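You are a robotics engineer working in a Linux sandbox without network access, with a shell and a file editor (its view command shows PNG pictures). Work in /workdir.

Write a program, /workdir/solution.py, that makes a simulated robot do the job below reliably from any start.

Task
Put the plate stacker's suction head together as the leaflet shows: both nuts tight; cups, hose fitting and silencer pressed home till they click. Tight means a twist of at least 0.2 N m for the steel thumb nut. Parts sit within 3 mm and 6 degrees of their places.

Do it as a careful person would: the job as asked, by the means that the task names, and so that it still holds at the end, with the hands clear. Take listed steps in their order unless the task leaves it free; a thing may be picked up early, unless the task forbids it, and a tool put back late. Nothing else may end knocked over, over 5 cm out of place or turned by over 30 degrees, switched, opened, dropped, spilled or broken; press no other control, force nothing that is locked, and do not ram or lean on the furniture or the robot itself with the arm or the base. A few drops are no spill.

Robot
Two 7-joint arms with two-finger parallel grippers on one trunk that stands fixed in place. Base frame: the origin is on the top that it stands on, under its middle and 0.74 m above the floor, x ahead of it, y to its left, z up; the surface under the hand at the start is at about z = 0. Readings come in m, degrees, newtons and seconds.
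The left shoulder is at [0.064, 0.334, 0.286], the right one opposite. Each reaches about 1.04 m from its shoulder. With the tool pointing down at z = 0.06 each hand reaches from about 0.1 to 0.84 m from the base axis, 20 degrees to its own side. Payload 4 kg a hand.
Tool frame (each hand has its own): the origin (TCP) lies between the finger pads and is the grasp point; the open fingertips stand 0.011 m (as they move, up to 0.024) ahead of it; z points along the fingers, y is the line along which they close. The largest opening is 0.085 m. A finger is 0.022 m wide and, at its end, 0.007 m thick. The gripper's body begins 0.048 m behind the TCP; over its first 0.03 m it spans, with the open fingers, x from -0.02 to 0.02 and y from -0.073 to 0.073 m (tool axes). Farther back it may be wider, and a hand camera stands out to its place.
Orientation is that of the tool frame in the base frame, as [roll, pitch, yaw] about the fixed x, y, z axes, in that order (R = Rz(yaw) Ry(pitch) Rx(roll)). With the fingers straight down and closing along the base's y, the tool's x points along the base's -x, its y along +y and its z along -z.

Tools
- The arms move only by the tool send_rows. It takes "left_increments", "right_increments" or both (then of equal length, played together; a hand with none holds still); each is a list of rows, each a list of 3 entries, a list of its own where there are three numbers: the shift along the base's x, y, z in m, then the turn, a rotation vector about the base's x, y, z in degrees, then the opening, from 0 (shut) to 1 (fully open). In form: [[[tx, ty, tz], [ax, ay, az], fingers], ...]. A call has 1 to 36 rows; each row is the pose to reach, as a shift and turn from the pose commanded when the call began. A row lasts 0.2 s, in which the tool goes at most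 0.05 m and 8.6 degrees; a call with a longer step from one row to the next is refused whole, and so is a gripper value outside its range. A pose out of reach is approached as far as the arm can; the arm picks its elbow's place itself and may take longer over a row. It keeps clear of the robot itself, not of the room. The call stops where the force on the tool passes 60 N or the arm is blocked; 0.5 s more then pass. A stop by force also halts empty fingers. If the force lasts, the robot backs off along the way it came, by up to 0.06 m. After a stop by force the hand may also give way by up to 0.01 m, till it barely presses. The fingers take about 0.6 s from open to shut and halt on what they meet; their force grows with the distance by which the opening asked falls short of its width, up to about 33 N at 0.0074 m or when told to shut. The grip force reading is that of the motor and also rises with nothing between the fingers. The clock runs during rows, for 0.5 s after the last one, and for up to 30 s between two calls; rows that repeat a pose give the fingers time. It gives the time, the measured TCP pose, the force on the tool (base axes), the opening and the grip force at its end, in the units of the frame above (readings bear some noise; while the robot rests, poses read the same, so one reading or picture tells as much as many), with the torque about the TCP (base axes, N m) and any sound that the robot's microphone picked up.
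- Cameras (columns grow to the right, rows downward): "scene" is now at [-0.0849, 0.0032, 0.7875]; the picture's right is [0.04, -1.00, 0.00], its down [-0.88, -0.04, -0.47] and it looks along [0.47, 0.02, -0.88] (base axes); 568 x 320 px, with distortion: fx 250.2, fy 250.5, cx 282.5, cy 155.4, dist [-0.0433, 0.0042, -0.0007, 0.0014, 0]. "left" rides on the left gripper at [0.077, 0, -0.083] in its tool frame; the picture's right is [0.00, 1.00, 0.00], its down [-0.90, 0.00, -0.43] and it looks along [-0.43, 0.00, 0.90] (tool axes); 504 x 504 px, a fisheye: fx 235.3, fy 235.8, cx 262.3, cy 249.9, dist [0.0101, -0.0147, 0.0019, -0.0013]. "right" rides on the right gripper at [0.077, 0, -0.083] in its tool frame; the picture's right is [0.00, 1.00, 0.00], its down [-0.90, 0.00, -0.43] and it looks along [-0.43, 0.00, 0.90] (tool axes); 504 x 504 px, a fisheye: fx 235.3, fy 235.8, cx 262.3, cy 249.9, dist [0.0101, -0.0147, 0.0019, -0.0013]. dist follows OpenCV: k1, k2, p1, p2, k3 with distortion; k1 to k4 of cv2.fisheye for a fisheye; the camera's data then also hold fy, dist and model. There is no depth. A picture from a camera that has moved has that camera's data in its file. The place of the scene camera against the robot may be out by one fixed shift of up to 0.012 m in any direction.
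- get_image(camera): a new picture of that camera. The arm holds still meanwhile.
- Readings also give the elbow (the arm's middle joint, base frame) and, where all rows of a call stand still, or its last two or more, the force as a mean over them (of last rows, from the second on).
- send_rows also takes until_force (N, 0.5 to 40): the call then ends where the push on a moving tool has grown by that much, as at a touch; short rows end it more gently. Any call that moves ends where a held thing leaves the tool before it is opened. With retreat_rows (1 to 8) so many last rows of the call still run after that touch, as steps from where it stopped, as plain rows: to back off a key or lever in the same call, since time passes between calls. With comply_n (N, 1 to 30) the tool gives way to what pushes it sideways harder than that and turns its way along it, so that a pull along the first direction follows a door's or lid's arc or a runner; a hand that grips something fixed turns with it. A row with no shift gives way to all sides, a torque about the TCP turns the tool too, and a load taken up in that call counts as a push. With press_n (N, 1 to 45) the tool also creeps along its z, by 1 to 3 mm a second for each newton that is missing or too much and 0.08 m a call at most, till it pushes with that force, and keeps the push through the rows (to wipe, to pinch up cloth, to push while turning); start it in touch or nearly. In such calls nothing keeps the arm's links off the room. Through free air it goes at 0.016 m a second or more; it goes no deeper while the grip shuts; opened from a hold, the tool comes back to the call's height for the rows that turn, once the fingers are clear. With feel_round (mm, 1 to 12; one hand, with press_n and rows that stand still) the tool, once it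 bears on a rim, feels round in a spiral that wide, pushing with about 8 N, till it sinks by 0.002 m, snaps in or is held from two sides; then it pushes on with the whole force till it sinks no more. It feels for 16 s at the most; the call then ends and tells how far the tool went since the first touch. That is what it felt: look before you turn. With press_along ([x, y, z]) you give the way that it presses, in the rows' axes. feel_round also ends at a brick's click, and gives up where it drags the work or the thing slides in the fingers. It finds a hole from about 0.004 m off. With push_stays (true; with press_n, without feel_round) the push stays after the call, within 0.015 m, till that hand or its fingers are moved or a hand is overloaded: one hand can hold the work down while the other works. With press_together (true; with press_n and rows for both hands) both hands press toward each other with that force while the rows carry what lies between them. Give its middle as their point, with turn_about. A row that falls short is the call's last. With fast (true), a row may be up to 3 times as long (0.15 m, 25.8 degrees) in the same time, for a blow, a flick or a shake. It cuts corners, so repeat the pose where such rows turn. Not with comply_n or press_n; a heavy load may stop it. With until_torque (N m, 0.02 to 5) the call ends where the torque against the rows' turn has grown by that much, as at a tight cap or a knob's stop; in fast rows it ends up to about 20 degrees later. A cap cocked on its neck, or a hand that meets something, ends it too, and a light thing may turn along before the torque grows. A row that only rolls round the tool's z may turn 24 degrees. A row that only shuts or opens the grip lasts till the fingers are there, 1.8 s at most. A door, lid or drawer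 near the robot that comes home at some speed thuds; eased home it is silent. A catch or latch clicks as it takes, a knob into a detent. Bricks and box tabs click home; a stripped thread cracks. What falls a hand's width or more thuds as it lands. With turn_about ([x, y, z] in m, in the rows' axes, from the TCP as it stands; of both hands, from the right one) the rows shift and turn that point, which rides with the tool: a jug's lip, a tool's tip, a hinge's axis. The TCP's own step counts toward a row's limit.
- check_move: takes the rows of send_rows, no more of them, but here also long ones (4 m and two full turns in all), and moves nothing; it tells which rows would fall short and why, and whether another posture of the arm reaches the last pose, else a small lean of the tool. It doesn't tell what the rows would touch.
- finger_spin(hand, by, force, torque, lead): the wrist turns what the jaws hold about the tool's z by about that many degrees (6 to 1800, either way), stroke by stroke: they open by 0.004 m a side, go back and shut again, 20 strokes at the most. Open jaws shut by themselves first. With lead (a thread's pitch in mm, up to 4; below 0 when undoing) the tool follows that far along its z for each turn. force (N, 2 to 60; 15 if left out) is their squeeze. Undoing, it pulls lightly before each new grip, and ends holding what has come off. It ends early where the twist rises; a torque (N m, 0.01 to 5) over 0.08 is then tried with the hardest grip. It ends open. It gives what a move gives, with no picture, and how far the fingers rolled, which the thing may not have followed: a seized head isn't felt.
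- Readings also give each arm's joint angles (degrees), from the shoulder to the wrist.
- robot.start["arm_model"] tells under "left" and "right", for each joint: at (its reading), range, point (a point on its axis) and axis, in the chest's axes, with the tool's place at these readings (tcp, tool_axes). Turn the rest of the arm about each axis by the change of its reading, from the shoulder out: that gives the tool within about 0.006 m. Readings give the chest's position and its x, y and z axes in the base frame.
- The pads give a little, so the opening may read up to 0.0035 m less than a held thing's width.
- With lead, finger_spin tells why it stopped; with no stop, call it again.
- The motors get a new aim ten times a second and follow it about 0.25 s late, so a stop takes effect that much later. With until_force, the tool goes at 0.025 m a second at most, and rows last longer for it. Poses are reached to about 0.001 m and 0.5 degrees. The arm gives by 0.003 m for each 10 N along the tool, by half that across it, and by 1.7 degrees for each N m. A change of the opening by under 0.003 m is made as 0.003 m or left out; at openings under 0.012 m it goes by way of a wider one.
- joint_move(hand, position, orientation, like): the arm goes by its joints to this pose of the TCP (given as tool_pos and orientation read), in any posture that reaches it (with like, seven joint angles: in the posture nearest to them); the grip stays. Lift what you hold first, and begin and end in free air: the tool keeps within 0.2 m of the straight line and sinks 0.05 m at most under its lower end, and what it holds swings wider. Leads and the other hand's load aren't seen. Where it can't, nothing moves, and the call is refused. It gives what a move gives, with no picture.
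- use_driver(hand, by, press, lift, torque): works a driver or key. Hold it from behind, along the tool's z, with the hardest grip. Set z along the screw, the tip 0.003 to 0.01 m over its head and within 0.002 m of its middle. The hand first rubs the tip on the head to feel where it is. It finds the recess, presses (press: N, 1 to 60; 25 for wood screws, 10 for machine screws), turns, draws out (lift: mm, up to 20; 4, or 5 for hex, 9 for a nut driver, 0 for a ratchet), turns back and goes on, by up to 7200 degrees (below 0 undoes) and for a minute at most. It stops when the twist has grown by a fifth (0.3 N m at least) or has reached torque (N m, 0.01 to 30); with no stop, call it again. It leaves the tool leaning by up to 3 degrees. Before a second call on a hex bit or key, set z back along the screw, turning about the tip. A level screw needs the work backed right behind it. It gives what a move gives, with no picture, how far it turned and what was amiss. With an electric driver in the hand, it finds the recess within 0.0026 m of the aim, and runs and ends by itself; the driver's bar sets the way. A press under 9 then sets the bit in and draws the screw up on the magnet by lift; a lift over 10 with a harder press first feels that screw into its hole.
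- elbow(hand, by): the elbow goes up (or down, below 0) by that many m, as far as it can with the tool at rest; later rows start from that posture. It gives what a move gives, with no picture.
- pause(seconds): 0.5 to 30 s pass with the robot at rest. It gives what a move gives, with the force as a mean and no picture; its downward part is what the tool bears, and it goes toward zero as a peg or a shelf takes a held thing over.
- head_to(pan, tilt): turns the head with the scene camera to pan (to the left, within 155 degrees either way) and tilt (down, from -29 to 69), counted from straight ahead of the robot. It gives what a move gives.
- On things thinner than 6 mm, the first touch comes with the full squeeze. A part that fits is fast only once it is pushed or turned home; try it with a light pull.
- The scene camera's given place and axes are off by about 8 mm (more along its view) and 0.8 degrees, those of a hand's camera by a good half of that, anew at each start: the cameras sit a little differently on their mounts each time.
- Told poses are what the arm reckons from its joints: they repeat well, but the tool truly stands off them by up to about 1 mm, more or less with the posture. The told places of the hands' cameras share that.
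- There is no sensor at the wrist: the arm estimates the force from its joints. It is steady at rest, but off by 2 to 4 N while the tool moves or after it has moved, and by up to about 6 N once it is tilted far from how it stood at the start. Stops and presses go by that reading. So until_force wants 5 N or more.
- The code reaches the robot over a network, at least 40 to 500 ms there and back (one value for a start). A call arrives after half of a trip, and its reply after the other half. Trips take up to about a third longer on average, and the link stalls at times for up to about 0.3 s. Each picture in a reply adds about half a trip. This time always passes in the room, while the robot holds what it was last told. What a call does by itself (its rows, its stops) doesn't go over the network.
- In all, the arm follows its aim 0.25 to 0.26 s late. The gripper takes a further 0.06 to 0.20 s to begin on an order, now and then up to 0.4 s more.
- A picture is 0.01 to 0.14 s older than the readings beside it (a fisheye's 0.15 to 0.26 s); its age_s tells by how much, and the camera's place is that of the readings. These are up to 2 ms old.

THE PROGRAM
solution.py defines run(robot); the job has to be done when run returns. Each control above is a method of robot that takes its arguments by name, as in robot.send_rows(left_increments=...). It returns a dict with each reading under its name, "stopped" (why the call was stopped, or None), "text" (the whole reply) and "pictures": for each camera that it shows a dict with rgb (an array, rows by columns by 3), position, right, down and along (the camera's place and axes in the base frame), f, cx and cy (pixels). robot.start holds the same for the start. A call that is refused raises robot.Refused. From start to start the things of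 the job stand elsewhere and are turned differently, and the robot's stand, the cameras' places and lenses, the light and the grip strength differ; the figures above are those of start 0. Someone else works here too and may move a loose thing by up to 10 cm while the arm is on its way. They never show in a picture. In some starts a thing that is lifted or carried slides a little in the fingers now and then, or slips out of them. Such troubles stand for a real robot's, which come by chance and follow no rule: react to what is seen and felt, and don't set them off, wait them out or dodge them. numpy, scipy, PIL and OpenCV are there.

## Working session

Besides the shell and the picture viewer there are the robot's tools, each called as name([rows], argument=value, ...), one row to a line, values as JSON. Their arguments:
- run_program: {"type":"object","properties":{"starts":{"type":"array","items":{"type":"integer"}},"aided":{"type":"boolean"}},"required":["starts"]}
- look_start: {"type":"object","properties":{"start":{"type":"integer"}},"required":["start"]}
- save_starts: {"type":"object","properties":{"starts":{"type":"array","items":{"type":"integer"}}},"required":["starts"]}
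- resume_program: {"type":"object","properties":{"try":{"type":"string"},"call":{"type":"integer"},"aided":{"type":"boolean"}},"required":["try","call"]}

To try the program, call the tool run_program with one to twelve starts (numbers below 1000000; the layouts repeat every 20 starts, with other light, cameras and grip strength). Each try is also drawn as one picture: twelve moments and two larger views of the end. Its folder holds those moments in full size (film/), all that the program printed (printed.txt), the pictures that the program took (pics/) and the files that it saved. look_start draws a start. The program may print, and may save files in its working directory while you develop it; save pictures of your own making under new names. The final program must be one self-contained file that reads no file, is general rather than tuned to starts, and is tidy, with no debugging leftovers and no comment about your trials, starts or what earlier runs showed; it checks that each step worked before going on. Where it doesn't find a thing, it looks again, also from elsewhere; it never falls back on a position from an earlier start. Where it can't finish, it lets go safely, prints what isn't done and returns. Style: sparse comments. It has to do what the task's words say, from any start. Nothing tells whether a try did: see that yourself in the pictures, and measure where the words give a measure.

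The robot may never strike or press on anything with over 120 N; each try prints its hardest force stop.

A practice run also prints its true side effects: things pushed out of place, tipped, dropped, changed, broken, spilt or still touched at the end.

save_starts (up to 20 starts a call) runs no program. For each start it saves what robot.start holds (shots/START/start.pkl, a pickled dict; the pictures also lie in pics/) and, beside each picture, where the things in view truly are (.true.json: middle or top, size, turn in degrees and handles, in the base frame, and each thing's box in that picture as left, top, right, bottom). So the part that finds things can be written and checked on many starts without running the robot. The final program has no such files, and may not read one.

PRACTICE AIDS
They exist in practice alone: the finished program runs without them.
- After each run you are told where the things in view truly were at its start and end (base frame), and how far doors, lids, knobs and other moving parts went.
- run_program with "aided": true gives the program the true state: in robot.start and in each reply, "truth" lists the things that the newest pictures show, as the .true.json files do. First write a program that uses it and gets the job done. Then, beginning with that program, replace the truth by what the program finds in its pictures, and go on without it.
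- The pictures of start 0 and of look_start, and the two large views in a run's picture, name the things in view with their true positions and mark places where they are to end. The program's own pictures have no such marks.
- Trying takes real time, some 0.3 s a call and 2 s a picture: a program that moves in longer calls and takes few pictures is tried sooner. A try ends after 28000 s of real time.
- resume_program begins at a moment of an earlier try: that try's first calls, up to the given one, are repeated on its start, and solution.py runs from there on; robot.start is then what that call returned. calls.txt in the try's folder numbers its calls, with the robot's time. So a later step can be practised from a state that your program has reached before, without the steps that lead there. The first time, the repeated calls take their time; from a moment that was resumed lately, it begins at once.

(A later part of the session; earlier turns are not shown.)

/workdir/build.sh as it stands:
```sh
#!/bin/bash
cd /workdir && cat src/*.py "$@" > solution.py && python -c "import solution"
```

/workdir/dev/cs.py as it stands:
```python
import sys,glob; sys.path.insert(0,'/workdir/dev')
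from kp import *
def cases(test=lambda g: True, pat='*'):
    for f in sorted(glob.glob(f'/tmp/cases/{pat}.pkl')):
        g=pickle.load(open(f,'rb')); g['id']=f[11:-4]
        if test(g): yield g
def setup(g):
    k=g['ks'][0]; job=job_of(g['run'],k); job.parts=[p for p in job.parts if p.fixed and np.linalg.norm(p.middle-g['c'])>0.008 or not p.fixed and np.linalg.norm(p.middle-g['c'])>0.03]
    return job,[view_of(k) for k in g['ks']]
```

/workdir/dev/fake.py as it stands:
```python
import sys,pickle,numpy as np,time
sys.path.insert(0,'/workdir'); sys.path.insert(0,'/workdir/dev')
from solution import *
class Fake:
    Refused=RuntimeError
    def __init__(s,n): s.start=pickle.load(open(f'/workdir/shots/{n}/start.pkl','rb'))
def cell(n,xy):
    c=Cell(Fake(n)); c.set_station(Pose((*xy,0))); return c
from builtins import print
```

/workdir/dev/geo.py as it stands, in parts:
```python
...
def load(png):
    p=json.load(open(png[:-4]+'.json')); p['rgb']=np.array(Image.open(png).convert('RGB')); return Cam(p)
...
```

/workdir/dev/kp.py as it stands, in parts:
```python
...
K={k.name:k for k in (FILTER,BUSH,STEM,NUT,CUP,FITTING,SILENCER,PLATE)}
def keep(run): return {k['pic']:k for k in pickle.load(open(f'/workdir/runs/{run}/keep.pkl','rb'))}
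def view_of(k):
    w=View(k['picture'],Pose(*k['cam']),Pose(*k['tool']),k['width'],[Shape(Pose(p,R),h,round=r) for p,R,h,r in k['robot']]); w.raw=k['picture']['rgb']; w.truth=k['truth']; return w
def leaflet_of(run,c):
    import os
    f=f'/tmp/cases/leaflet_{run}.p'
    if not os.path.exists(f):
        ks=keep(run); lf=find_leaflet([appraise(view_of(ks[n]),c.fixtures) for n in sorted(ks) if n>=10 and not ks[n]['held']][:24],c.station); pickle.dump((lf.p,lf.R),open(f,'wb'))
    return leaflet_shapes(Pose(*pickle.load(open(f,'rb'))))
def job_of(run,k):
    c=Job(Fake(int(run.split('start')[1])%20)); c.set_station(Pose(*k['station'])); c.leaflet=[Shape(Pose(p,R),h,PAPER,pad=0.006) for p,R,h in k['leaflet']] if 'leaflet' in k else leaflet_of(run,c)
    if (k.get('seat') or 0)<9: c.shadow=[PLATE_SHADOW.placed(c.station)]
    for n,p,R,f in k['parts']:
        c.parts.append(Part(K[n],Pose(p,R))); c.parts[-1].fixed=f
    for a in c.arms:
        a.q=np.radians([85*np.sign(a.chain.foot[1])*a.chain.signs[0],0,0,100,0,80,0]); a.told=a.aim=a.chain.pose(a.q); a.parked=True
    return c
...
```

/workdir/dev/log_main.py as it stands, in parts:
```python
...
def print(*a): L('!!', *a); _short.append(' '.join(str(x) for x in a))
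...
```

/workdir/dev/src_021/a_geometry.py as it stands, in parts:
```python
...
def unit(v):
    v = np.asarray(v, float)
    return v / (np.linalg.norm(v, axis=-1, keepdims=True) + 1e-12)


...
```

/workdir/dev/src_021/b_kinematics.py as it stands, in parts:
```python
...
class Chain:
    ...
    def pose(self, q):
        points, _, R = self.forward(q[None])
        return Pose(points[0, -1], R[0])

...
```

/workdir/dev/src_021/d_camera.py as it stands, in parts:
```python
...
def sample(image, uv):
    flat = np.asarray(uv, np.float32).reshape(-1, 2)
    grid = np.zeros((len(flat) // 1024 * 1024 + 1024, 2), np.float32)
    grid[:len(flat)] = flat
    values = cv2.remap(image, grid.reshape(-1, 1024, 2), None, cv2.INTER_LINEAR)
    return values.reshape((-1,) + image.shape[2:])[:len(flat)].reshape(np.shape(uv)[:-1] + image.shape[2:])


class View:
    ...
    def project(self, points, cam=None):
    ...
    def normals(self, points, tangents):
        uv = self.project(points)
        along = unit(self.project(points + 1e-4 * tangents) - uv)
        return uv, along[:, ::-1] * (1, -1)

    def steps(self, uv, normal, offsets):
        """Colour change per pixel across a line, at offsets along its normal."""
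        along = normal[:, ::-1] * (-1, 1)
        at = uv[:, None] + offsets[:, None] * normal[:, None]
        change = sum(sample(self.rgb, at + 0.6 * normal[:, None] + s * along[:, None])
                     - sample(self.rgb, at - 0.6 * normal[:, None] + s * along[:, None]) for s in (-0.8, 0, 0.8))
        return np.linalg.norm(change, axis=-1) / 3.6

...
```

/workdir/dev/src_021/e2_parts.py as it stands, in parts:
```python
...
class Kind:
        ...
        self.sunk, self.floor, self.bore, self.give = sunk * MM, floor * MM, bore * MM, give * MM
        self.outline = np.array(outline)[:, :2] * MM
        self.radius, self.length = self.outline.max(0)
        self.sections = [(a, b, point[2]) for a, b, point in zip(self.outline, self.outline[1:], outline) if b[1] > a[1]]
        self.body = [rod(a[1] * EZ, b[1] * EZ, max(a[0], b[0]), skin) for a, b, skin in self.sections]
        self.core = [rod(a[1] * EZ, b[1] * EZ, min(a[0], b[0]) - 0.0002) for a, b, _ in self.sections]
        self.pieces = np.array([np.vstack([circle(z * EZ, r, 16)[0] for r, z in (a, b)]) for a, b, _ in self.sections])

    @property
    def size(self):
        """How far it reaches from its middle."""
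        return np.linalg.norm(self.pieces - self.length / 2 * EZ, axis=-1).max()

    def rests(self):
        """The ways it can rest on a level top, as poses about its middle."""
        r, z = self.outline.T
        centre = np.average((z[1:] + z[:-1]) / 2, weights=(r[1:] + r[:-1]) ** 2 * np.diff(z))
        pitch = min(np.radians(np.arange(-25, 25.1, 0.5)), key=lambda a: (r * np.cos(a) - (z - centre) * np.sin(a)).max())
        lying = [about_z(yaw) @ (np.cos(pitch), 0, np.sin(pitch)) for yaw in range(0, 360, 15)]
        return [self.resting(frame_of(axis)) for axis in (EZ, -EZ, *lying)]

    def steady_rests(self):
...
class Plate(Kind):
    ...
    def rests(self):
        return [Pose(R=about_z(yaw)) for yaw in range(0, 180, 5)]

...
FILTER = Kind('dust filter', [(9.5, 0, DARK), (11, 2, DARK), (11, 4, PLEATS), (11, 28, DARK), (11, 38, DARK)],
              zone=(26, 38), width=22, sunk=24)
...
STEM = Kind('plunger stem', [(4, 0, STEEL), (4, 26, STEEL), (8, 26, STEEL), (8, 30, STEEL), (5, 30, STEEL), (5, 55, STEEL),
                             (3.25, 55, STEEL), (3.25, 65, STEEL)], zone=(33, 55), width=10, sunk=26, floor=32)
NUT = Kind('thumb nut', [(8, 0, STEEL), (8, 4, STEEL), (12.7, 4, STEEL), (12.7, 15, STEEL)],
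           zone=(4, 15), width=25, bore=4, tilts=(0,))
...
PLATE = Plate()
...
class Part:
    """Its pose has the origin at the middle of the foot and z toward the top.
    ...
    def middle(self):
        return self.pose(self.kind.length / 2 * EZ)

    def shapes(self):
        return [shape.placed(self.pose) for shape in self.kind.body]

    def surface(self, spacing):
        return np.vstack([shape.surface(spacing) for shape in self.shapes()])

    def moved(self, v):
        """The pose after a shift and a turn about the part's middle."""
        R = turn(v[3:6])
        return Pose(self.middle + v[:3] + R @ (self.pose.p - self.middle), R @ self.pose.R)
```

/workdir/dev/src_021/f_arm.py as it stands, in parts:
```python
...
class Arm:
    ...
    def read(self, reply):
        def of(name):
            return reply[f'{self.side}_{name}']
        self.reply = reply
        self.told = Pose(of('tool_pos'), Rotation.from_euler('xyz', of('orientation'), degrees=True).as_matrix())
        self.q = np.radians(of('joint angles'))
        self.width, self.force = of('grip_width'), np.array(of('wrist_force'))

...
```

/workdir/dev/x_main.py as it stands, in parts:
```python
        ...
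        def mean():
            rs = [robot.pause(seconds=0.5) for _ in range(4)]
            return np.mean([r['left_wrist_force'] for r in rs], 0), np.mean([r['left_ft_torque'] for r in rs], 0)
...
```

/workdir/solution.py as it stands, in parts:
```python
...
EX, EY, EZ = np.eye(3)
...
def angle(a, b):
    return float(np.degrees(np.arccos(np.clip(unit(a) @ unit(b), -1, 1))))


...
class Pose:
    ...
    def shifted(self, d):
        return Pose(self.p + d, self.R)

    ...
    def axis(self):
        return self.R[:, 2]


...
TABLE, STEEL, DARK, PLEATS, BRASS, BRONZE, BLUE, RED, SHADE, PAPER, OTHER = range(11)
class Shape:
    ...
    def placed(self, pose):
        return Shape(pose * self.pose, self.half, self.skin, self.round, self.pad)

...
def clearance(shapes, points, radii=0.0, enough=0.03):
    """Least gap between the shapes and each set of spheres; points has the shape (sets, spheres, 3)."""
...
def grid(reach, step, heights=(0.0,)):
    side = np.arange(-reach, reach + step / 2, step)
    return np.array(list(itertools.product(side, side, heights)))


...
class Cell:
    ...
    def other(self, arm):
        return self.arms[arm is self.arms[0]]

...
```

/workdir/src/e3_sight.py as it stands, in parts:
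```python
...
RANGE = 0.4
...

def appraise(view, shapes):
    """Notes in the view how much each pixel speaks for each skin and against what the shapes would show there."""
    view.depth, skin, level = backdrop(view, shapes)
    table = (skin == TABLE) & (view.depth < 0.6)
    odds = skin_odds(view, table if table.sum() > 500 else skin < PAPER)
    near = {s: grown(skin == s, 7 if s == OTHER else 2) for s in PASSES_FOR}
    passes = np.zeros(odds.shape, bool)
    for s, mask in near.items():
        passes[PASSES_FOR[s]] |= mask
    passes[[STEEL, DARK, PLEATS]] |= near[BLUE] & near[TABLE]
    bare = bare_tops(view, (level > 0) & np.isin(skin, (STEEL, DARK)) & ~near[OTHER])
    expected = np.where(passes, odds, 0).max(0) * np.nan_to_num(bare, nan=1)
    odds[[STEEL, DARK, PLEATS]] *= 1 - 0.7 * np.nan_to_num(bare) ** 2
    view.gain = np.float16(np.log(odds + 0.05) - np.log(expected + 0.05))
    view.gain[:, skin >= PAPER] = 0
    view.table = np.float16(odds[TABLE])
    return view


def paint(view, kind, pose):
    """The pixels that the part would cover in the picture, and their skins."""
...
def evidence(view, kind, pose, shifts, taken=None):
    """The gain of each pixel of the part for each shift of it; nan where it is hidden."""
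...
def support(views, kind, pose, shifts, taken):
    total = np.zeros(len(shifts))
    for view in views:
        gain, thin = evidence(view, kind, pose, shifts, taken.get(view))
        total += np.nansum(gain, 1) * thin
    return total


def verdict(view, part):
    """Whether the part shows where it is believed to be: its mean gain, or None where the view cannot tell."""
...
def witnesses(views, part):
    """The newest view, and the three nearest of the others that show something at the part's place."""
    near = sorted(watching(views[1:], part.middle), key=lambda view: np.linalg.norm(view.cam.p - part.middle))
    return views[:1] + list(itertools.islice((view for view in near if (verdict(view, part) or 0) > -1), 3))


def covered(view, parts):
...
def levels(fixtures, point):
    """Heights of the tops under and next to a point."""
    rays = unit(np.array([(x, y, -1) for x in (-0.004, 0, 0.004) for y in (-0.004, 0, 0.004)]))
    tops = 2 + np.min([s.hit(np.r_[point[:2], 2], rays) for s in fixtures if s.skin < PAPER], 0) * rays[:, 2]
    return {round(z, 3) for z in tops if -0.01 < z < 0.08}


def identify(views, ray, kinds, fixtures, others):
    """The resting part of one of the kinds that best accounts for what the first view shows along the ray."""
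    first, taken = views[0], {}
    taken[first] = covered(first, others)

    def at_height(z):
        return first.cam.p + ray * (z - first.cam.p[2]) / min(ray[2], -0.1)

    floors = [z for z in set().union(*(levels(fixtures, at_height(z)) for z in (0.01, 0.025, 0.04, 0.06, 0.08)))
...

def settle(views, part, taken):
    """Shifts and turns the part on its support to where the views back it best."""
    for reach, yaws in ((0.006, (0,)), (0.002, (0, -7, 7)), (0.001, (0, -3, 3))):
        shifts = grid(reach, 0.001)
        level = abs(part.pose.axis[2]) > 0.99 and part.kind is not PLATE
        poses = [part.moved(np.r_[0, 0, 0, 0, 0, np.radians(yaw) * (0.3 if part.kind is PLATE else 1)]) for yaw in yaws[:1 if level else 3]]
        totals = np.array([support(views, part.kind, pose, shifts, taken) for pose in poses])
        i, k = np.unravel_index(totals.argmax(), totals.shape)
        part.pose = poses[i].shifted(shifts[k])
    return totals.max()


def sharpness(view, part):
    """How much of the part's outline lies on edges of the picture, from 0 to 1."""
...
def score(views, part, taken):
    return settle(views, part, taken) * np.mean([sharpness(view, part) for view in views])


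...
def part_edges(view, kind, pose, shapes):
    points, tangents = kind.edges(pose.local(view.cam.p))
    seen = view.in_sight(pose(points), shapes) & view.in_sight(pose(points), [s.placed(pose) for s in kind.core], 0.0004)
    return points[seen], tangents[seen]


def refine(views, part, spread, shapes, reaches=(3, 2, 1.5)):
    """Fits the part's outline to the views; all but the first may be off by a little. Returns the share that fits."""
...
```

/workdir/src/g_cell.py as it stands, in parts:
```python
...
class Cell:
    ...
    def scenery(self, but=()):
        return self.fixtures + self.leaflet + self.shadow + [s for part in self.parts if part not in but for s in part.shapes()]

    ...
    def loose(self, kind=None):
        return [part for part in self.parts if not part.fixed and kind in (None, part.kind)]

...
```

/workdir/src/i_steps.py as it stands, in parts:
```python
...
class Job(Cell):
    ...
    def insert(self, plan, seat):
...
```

View /tmp/m.png

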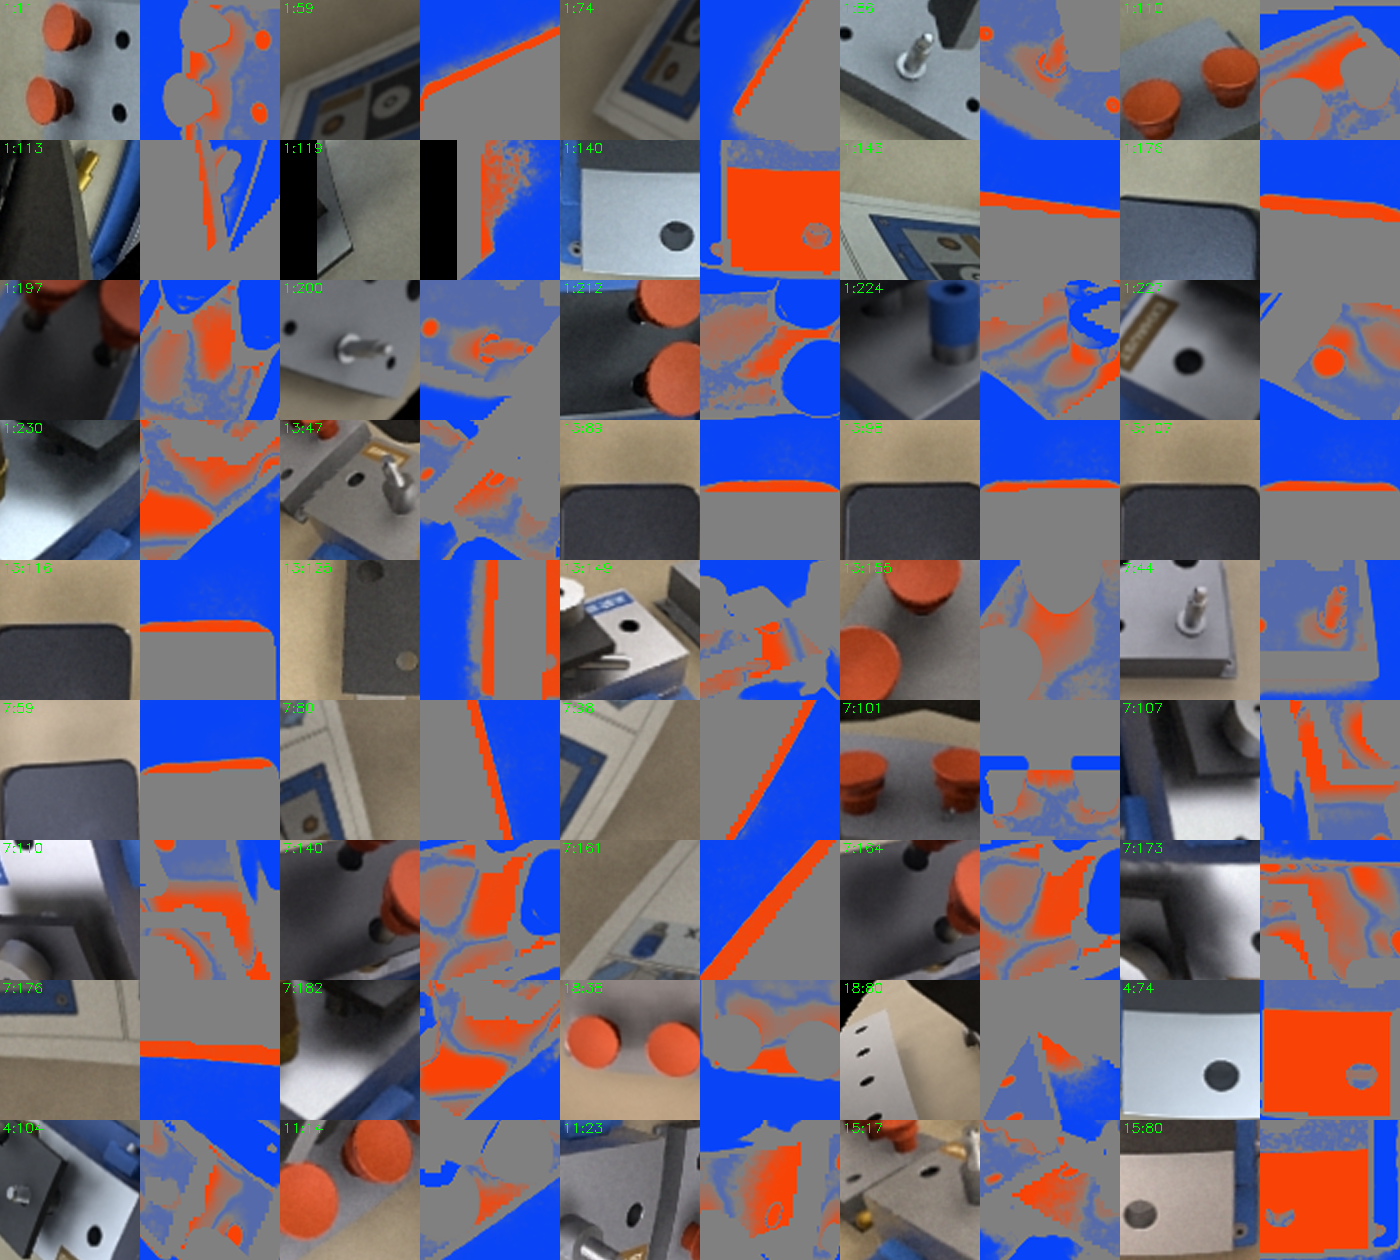

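```bash
cd /workdir; cat > dev/t_ph3.py <<'E'
import sys,re; sys.path.insert(0,'/workdir/dev')
from cs import *
def stats(w,p,shapes):
    t=Part(p.kind,p.pose); share=refine([w],t,np.r_[.001,.001,.0004,np.radians([.5,.5,3])],shapes,(2,1.5))
    pts,tan=part_edges(w,t.kind,t.pose,[]); 
    st=w.steps(*w.normals(t.pose(pts), tan@t.pose.R.T), np.array([-0.7,0,0.7])).max(1)/sample(w.rgb,w.project(t.pose(pts))).mean(1).clip(20)
    g=evidence(w,p.kind,p.pose,np.zeros((1,3)))[0][0]
    return np.round([share,sharpness(w,t),np.percentile(st,35),np.mean(np.nan_to_num(g)>1),np.linalg.norm(w.cam.p-p.middle)],2)
if sys.argv[1]=='ph':
    last=None
    for l in sys.stdin:
        m=re.match(r'(\S+) (\d+) phantom (.*) \[(.*)\]',l)
        run,n=m[1],int(m[2])
        if run!=last: ks=keep(run); last=run
        k=ks[n]; job=job_of(run,k); w=appraise(view_of(k),job.scenery(job.loose())); c=job.station(np.array(m[4].split(),float)*1e-3)
        p=identify([w],unit(c-w.cam.p),[K[m[3]]],job.scenery(job.loose()),job.loose())
        if p: print(run[9:],n,m[3][-4:],stats(w,p,job.scenery(job.loose())))
else:
    R=collections.defaultdict(list)
    for i,g in enumerate(cases(lambda g:K[g['name']] in (NUT,STEM,FILTER))):
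        if g['plain'] and i%3: continue
        job,views=setup(g)
        for w in views[:3]:
            appraise(w,job.scenery(job.loose())); p=identify([w],unit(g['c']-w.cam.p),[K[g['name']]],job.scenery(job.loose()),job.loose())
            if p:
                s=stats(w,p,job.scenery(job.loose())); R[g['name'],round(g['tilt']/90)].append(s)
                if g['local'][2]>0.04: print(g['id'],g['name'],g['local'].round(3),g['tilt'],s,verdict(w,p))
    for k,v in R.items(): print(k,len(v),np.percentile(v,[0,10,50],axis=0).round(2).T.tolist())
E
(cat /tmp/a.txt /tmp/b.txt | grep phantom | python dev/t_ph3.py ph > /tmp/c.txt & python dev/t_ph3.py true > /tmp/d.txt; wait); cat /tmp/c.txt | paste - - ; cat /tmp/d.txt
```

```text
1 11  nut [0.35 0.51 0.05 0.31 0.31]	1 59 stem [0.39 0.47 0.09 0.34 0.22]
1 74 stem [0.36 0.47 0.08 0.34 0.26]	1 86 stem [0.38 0.69 0.16 0.39 0.23]
1 86 stem [0.45 0.67 0.54 0.46 0.24]	1 110  nut [0.25 0.42 0.03 0.7  0.25]
1 110 stem [0.19 0.33 0.02 0.57 0.26]	1 113 stem [0.29 0.4  0.04 0.48 0.34]
1 119 stem [0.26 0.34 0.02 0.72 0.36]	1 140  nut [0.25 0.38 0.01 0.99 0.16]
1 143 stem [0.46 0.62 0.06 0.55 0.32]	1 176 stem [0.34 0.48 0.03 0.69 0.25]
1 197 stem [0.12 0.23 0.02 0.5  0.2 ]	1 200 stem [0.36 0.62 0.11 0.48 0.26]
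1 212 stem [0.12 0.28 0.04 0.55 0.18]	1 224 stem [0.18 0.32 0.03 0.29 0.15]
1 227 stem [0.21 0.44 0.05 0.37 0.17]	1 230 stem [0.24 0.43 0.05 0.62 0.15]
13 47 stem [0.29 0.44 0.02 0.49 0.26]	13 89 stem [0.24 0.43 0.03 0.55 0.27]
13 98 stem [0.34 0.44 0.02 0.41 0.26]	13 107 stem [0.34 0.44 0.03 0.44 0.27]
13 116 stem [0.3  0.45 0.03 0.56 0.27]	13 125 stem [0.36 0.45 0.04 0.57 0.24]
13 149 stem [0.37 0.49 0.05 0.33 0.19]	13 155 stem [0.41 0.46 0.05 0.46 0.15]
7 44 stem [0.41 0.6  0.08 0.35 0.23]	7 59 stem [0.3  0.42 0.02 0.53 0.28]
7 80 stem [0.56 0.58 0.06 0.67 0.36]	7 98 stem [0.43 0.58 0.07 0.55 0.34]
7 101  nut [0.41 0.51 0.05 0.29 0.24]	7 107  nut [0.22 0.47 0.1  0.41 0.19]
7 110 stem [0.44 0.47 0.08 0.49 0.18]	7 140 stem [0.25 0.4  0.05 0.64 0.16]
7 140 stem [0.11 0.34 0.07 0.53 0.14]	7 161 stem [0.41 0.46 0.02 0.96 0.34]
7 164 stem [0.19 0.4  0.05 0.62 0.16]	7 164 stem [0.15 0.37 0.07 0.37 0.14]
7 173 stem [0.42 0.54 0.08 0.53 0.17]	7 176 stem [0.44 0.52 0.04 0.73 0.27]
7 182 stem [0.32 0.47 0.06 0.62 0.16]	7 182 stem [0.32 0.46 0.06 0.66 0.16]
18 38  nut [0.31 0.5  0.03 0.42 0.25]	18 80 stem [0.3  0.39 0.02 0.45 0.27]
4 74 lter [0.29 0.47 0.01 0.88 0.15]	4 104  nut [0.39 0.58 0.09 0.26 0.26]
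11 14  nut [0.33 0.41 0.04 0.36 0.19]	11 23  nut [0.18 0.35 0.02 0.86 0.21]
15 17  nut [0.34 0.45 0.03 0.64 0.2 ]	15 80  nut [0.11 0.36 0.01 1.   0.16]
15 80  nut [0.37 0.58 0.06 0.38 0.24]	15 89  nut [0.21 0.36 0.03 0.87 0.19]
15 89  nut [0.21 0.37 0.03 0.8  0.19]	15 92  nut [0.34 0.46 0.06 0.39 0.2 ]bash:  6821 Killed                     python dev/t_ph3.py true > /tmp/d.txt
```

```bash
cd /workdir; python - <<'E'
import sys; sys.path.insert(0,'/workdir/dev')
s=open('dev/kp.py').read()
s=s.replace("[appraise(view_of(ks[n]),c.fixtures) for n in sorted(ks) if n>=10 and not ks[n]['held']][:24]","[appraise(view_of(ks[n]),c.fixtures) for n in [n for n in sorted(ks) if n>=10 and not ks[n]['held']][:30]]")
open('dev/kp.py','w').write(s)
E
python dev/t_ph3.py true
```

```text
020_004 plunger stem [0.001 0.035 0.063] 105 [0.44 0.56 0.07 0.34 0.13] 1.356029748916626
020_004 plunger stem [0.001 0.035 0.063] 105 [0.31 0.6  0.09 0.5  0.16] 1.867469310760498
020_004 plunger stem [0.001 0.035 0.063] 105 [0.44 0.7  0.17 0.38 0.17] None
020_013 thumb nut [-0.     0.077  0.08 ] 180 [0.98 0.94 0.91 0.79 0.17] 3.0348024368286133
020_013 thumb nut [-0.     0.077  0.08 ] 180 [0.67 0.76 0.41 0.46 0.17] 2.293215274810791
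020_013 thumb nut [-0.     0.077  0.08 ] 180 [0.43 0.7  0.13 0.56 0.21] 2.270176410675049
020_014 thumb nut [-0.     0.077  0.08 ] 180 [1.   0.94 0.95 0.79 0.17] 3.0102767944335938
020_014 thumb nut [-0.     0.077  0.08 ] 180 [0.95 0.94 0.95 0.8  0.17] 3.0156800746917725
020_041 thumb nut [-0.001 -0.077  0.08 ] 180 [0.43 0.83 0.55 0.72 0.12] 2.809901237487793
020_041 thumb nut [-0.001 -0.077  0.08 ] 180 [0.5  0.76 0.48 0.58 0.13] 2.605350971221924
020_041 thumb nut [-0.001 -0.077  0.08 ] 180 [0.84 0.81 0.6  0.58 0.16] 2.54719877243042
021_041 plunger stem [0.028 0.1   0.085] 0 [0.59 0.78 0.22 0.71 0.17] 1.802574634552002
021_041 plunger stem [0.028 0.1   0.085] 0 [0.67 0.56 0.07 0.15 0.23] 0.5665816068649292
021_042 plunger stem [0.014 0.072 0.06 ] 97 [0.46 0.6  0.11 0.34 0.14] 1.4865949153900146
021_042 plunger stem [0.014 0.072 0.06 ] 97 [0.82 0.83 0.27 0.72 0.18] 1.8161699771881104
021_042 plunger stem [0.014 0.072 0.06 ] 97 [0.58 0.69 0.11 0.84 0.18] 2.1608176231384277
021_043 plunger stem [0.05  0.046 0.041] 0 [0.58 0.78 0.26 0.23 0.18] None
021_043 plunger stem [0.05  0.046 0.041] 0 [0.94 0.85 0.28 0.68 0.19] 1.7688040733337402
021_043 plunger stem [0.05  0.046 0.041] 0 [0.53 0.62 0.08 0.36 0.25] None
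021_048 plunger stem [0.014 0.071 0.06 ] 90 [0.26 0.39 0.03 0.36 0.13] 1.8024123907089233
021_048 plunger stem [0.014 0.071 0.06 ] 90 [0.63 0.5  0.07 0.15 0.25] None
021_048 plunger stem [0.014 0.071 0.06 ] 90 [0.18 0.32 0.03 0.22 0.16] None
021_076 thumb nut [0.001 0.078 0.08 ] 0 [0.53 0.8  0.54 0.66 0.17] 2.731642723083496
('thumb nut', 0) 43 [[0.53, 0.81, 0.91], [0.53, 0.61, 0.78], [0.06, 0.09, 0.22], [0.49, 0.66, 0.89], [0.15, 0.17, 0.21]]
('plunger stem', 1) 58 [[0.18, 0.4, 0.62], [0.32, 0.54, 0.63], [0.03, 0.09, 0.13], [0.15, 0.46, 0.8], [0.13, 0.16, 0.19]]
('thumb nut', 2) 18 [[0.43, 0.48, 0.81], [0.55, 0.7, 0.84], [0.09, 0.17, 0.44], [0.46, 0.57, 0.85], [0.12, 0.15, 0.17]]
('thumb nut', 1) 33 [[0.28, 0.43, 0.75], [0.45, 0.56, 0.63], [0.04, 0.09, 0.13], [0.32, 0.47, 0.67], [0.15, 0.17, 0.18]]
('dust filter', 1) 26 [[0.6, 0.64, 0.71], [0.73, 0.77, 0.81], [0.3, 0.34, 0.39], [0.65, 0.79, 0.89], [0.16, 0.17, 0.2]]
('plunger stem', 0) 11 [[0.3, 0.34, 0.59], [0.45, 0.56, 0.69], [0.05, 0.07, 0.15], [0.15, 0.16, 0.36], [0.17, 0.17, 0.19]]
('dust filter', 2) 6 [[0.64, 0.7, 0.8], [0.76, 0.76, 0.81], [0.35, 0.36, 0.42], [0.4, 0.48, 0.76], [0.16, 0.17, 0.2]]
```

```bash
cd /workdir; python - <<'E'
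import re
def sub(f,a,b,n=1):
    s=open(f).read(); assert s.count(a)>=1,(f,a); open(f,'w').write(s.replace(a,b) if n==0 else s.replace(a,b,n))
def between(f,a,b,new):
    s=open(f).read(); i=s.index(a); k=s.index(b,i); open(f,'w').write(s[:i]+new+s[k:])
f='src/e3_sight.py'
sub(f,'''def appraise(view, shapes):
    """Notes in the view how much each pixel speaks for each skin and against what the shapes would show there."""''',
'''def appraise(view, shapes, keen=False):
    """Notes in the view how much each pixel speaks for each skin and against what the shapes would show there.

    A keen look also notices steel on steel tops, but shadows there with it.
    """''')
sub(f,"(level > 0) & np.isin(skin, (STEEL, DARK)) & ~near[OTHER])","(level > 0) & np.isin(skin, (STEEL, DARK)) & ~near[OTHER] & keen)")
between(f,"def identify(","def settle(",'''def rests_along(view, ray, kinds, fixtures, taken):
    """Resting parts that may account for what the view shows along the ray: a few of each sort, the best first."""
    def at_height(z):
        return view.cam.p + ray * (z - view.cam.p[2]) / min(ray[2], -0.1)

    floors = [z for z in set().union(*(levels(fixtures, at_height(z)) for z in (0.01, 0.025, 0.04, 0.06, 0.08)))
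              if z in levels(fixtures, at_height(z + 0.012))]
    guesses, kept, counts = [], [], collections.Counter()
    for kind in kinds:
        shifts = grid(0.07, 0.005) if kind is PLATE else grid(0.014, 0.002)
        for rest, z in itertools.product(kind.rests(), floors + [0.012] * (kind is PLATE)):
            pose = rest.shifted(at_height(z + rest(kind.length / 2 * EZ)[2]) * (1, 1, 0) + z * EZ)
            total = support([view], kind, pose, shifts, taken)
            guesses.append((total.max(), Part(kind, pose.shifted(shifts[total.argmax()]))))
    guesses.sort(key=lambda guess: -guess[0])
    for total, part in guesses:
        sort = part.kind, round(part.pose.axis[2])
        counts[sort] += 1
        if counts[sort] <= 4 and total > 0.55 * guesses[0][0]:
            kept.append(part)
    return kept


def identify(views, ray, kinds, fixtures, others):
    """The resting part of one of the kinds that best accounts for what the first view shows along the ray."""
    taken = {views[0]: covered(views[0], others)}
    guesses = rests_along(views[0], ray, kinds, fixtures, taken)
    if not guesses:
        return None
    views = witnesses(views, guesses[0])
    taken.update({view: covered(view, others) for view in views[1:]})
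    part = max(guesses, key=lambda part: score(views, part, taken) * (1 if part.upright else 0.9))
    part.range = min(np.linalg.norm(view.cam.p - part.middle) for view in views) if len(views) > 2 else RANGE
    return part


def unrested(views, part, taken):
    """The part at the heights and leans that the views back best, whatever may hold it there."""
    kind, ray = part.kind, unit(part.middle - views[0].cam.p)
    along = [ray * (z - part.middle[2]) / ray[2] for z in np.arange(0.005, 0.1, 0.005)]
    shifts = (grid(0.004, 0.004)[:, None] + along).reshape(-1, 3)
    limit = np.radians(40 if kind is PLATE else 180)
    poses = [part.moved(np.r_[0, 0, 0, part.pose.R @ v]) for v in grid(limit, limit / 8) if np.linalg.norm(v) < 1.01 * limit]
    totals = np.array([support(views, kind, pose, shifts, taken) for pose in poses])
    found = []
    for i in np.argsort(-totals.max(1)):
        if len(found) < 3 and all(angle(poses[i].axis, other.pose.axis) > 50 for other in found):
            found.append(Part(kind, poses[i].shifted(shifts[totals[i].argmax()])))
    for part, (turned, step) in itertools.product(found, ((8, 0.002), (4, 0.001), (2, 0.001), (2, 0.001))):
        shifts = grid(2 * step, step, np.arange(-2, 3) * step)
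        turns = grid(1, 1, (-1, 0, 1) if kind is PLATE else (0,)) * np.radians(turned) * (0.5 if kind is PLATE else 1)
        poses = [part.moved(np.r_[0, 0, 0, part.pose.R @ v]) for v in turns]
        totals = np.array([support(views, kind, pose, shifts, taken) for pose in poses])
        i, k = np.unravel_index(totals.argmax(), totals.shape)
        part.pose, part.askew = poses[i].shifted(shifts[k]), True
    return found


''')
sub('src/e2_parts.py','''    def shapes(self):
        return [shape.placed(self.pose) for shape in self.kind.body]''','''    @property
    def upright(self):
        return self.pose.axis[2] > 0.95

    def shapes(self):
        return [shape.placed(self.pose) for shape in self.kind.body]''')
E
./build.sh
cat > dev/t_ex.py <<'E'
"""Dumps features of all hypotheses per case."""
import sys; sys.path.insert(0,'/workdir/dev')
from cs import *
import solution as S
out=[]; part_i,parts_n=int(sys.argv[1]),int(sys.argv[2]); pat=sys.argv[3] if len(sys.argv)>3 else '*'
for i,f in enumerate(sorted(glob.glob(f'/tmp/cases/{pat}.pkl'))):
    if i%parts_n!=part_i: continue
    g=pickle.load(open(f,'rb')); g['id']=f[11:-4]; kind=K[g['name']]
    if g['plain'] and kind is NUT and i%4>1: continue
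    t0=time.time(); job,views=setup(g); fx=job.scenery(job.loose()); others=job.loose(); views=views[:3]
    for v in views: appraise(v,fx,True)
    taken={v:covered(v,others) for v in views}
    gs=rests_along(views[0],unit(g['c']+(0.002,-0.002,0)-views[0].cam.p),[kind],fx,taken)
    if not gs: print(g['id'],'none'); continue
    for p in gs: settle(views,p,taken)
    gs+=unrested(views,gs[0],taken); H=[]
    for p in gs:
        pre=(float(support(views,kind,p.pose,np.zeros((1,3)),taken)[0]),np.mean([sharpness(v,p) for v in views]))
        spread=np.r_[.002,.002,.002,np.radians([4,4,4])] if p.askew else np.r_[.002,.002,.0004,np.radians([.5,.5,4 if abs(p.pose.axis[2])<.95 or kind is PLATE else .5])]
        share=refine(views,p,spread,job.scenery())
        H.append(dict(free=p.askew,tilt=angle(p.pose.axis,EZ),err=(p.middle-g['c'])*1e3,pre=pre,share=share,sharp=np.mean([sharpness(v,p) for v in views]),
            col=float(support(views,kind,p.pose,np.zeros((1,3)),taken)[0]),gap=clearance([s for s in job.scenery()],p.surface(0.004)[None])[0]*1e3,axis=p.pose.axis,
            area=sum(len(paint(v,kind,p.pose)[0]) for v in views)))
    out.append(dict(id=g['id'],run=g['run'],name=g['name'],tilt=g['tilt'],local=g['local'],H=H,n=len(views),t=time.time()-t0))
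pickle.dump(out,open(f'/tmp/ex_{part_i}.p','wb'))
E
time (python dev/t_ex.py 0 2 & python dev/t_ex.py 1 2; wait)
```

```text
021_048 none
real	5m30.265s
user	10m41.161s
sys	0m4.074s
```

```bash
cd /workdir && wc -l src/*.py && ls dev runs 2>/dev/null | head -100
```

```text
   84 src/a_geometry.py
   82 src/b_kinematics.py
  160 src/c_shapes.py
  153 src/d_camera.py
   86 src/e1_station.py
  187 src/e2_parts.py
  356 src/e3_sight.py
   98 src/f_arm.py
  265 src/g_cell.py
  190 src/h_planner.py
  302 src/i_steps.py
 1963 total
dev:
base.py
brief.py
cases.py
colours.py
cs.py
drop_main.py
fake.py
fit1.py
fit2.py
fit3.py
fit4.py
geo.py
he0_left.npy
he0_right.npy
ins.py
kp.py
log_main.py
mont.py
par.sh
phys2_main.py
phys3_main.py
phys_main.py
plane.py
side.py
simple.py
src_018
src_020
src_021
survey_main.py
sv.py
t_det.py
t_drop.py
t_ex.py
t_f.py
t_g.py
t_hand.py
t_leaf.py
t_map.py
t_ph.py
t_ph2.py
t_ph3.py
t_plan.py
t_plan2.py
t_rough.py
x_main.py

runs:
002_start0
003_start0
004_start0
005_start0
006_start0
007_start0
008_start10
008_start11
008_start14
008_start15
008_start2
008_start3
008_start4
008_start6
008_start7
008_start8
009_start15
010_start15
011_start15
012_start15
013_start15
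014_start10
015_start10
016_start10
017_start10
018_start0
018_start3
018_start4
018_start7
019_start1
019_start12
019_start13
019_start16
019_start17
019_start18
019_start19
019_start2
019_start3
019_start5
019_start7
019_start9
020_start1
020_start11
020_start12
020_start14
020_start18
020_start19
020_start2
020_start3
020_start5
020_start6
020_start7
```

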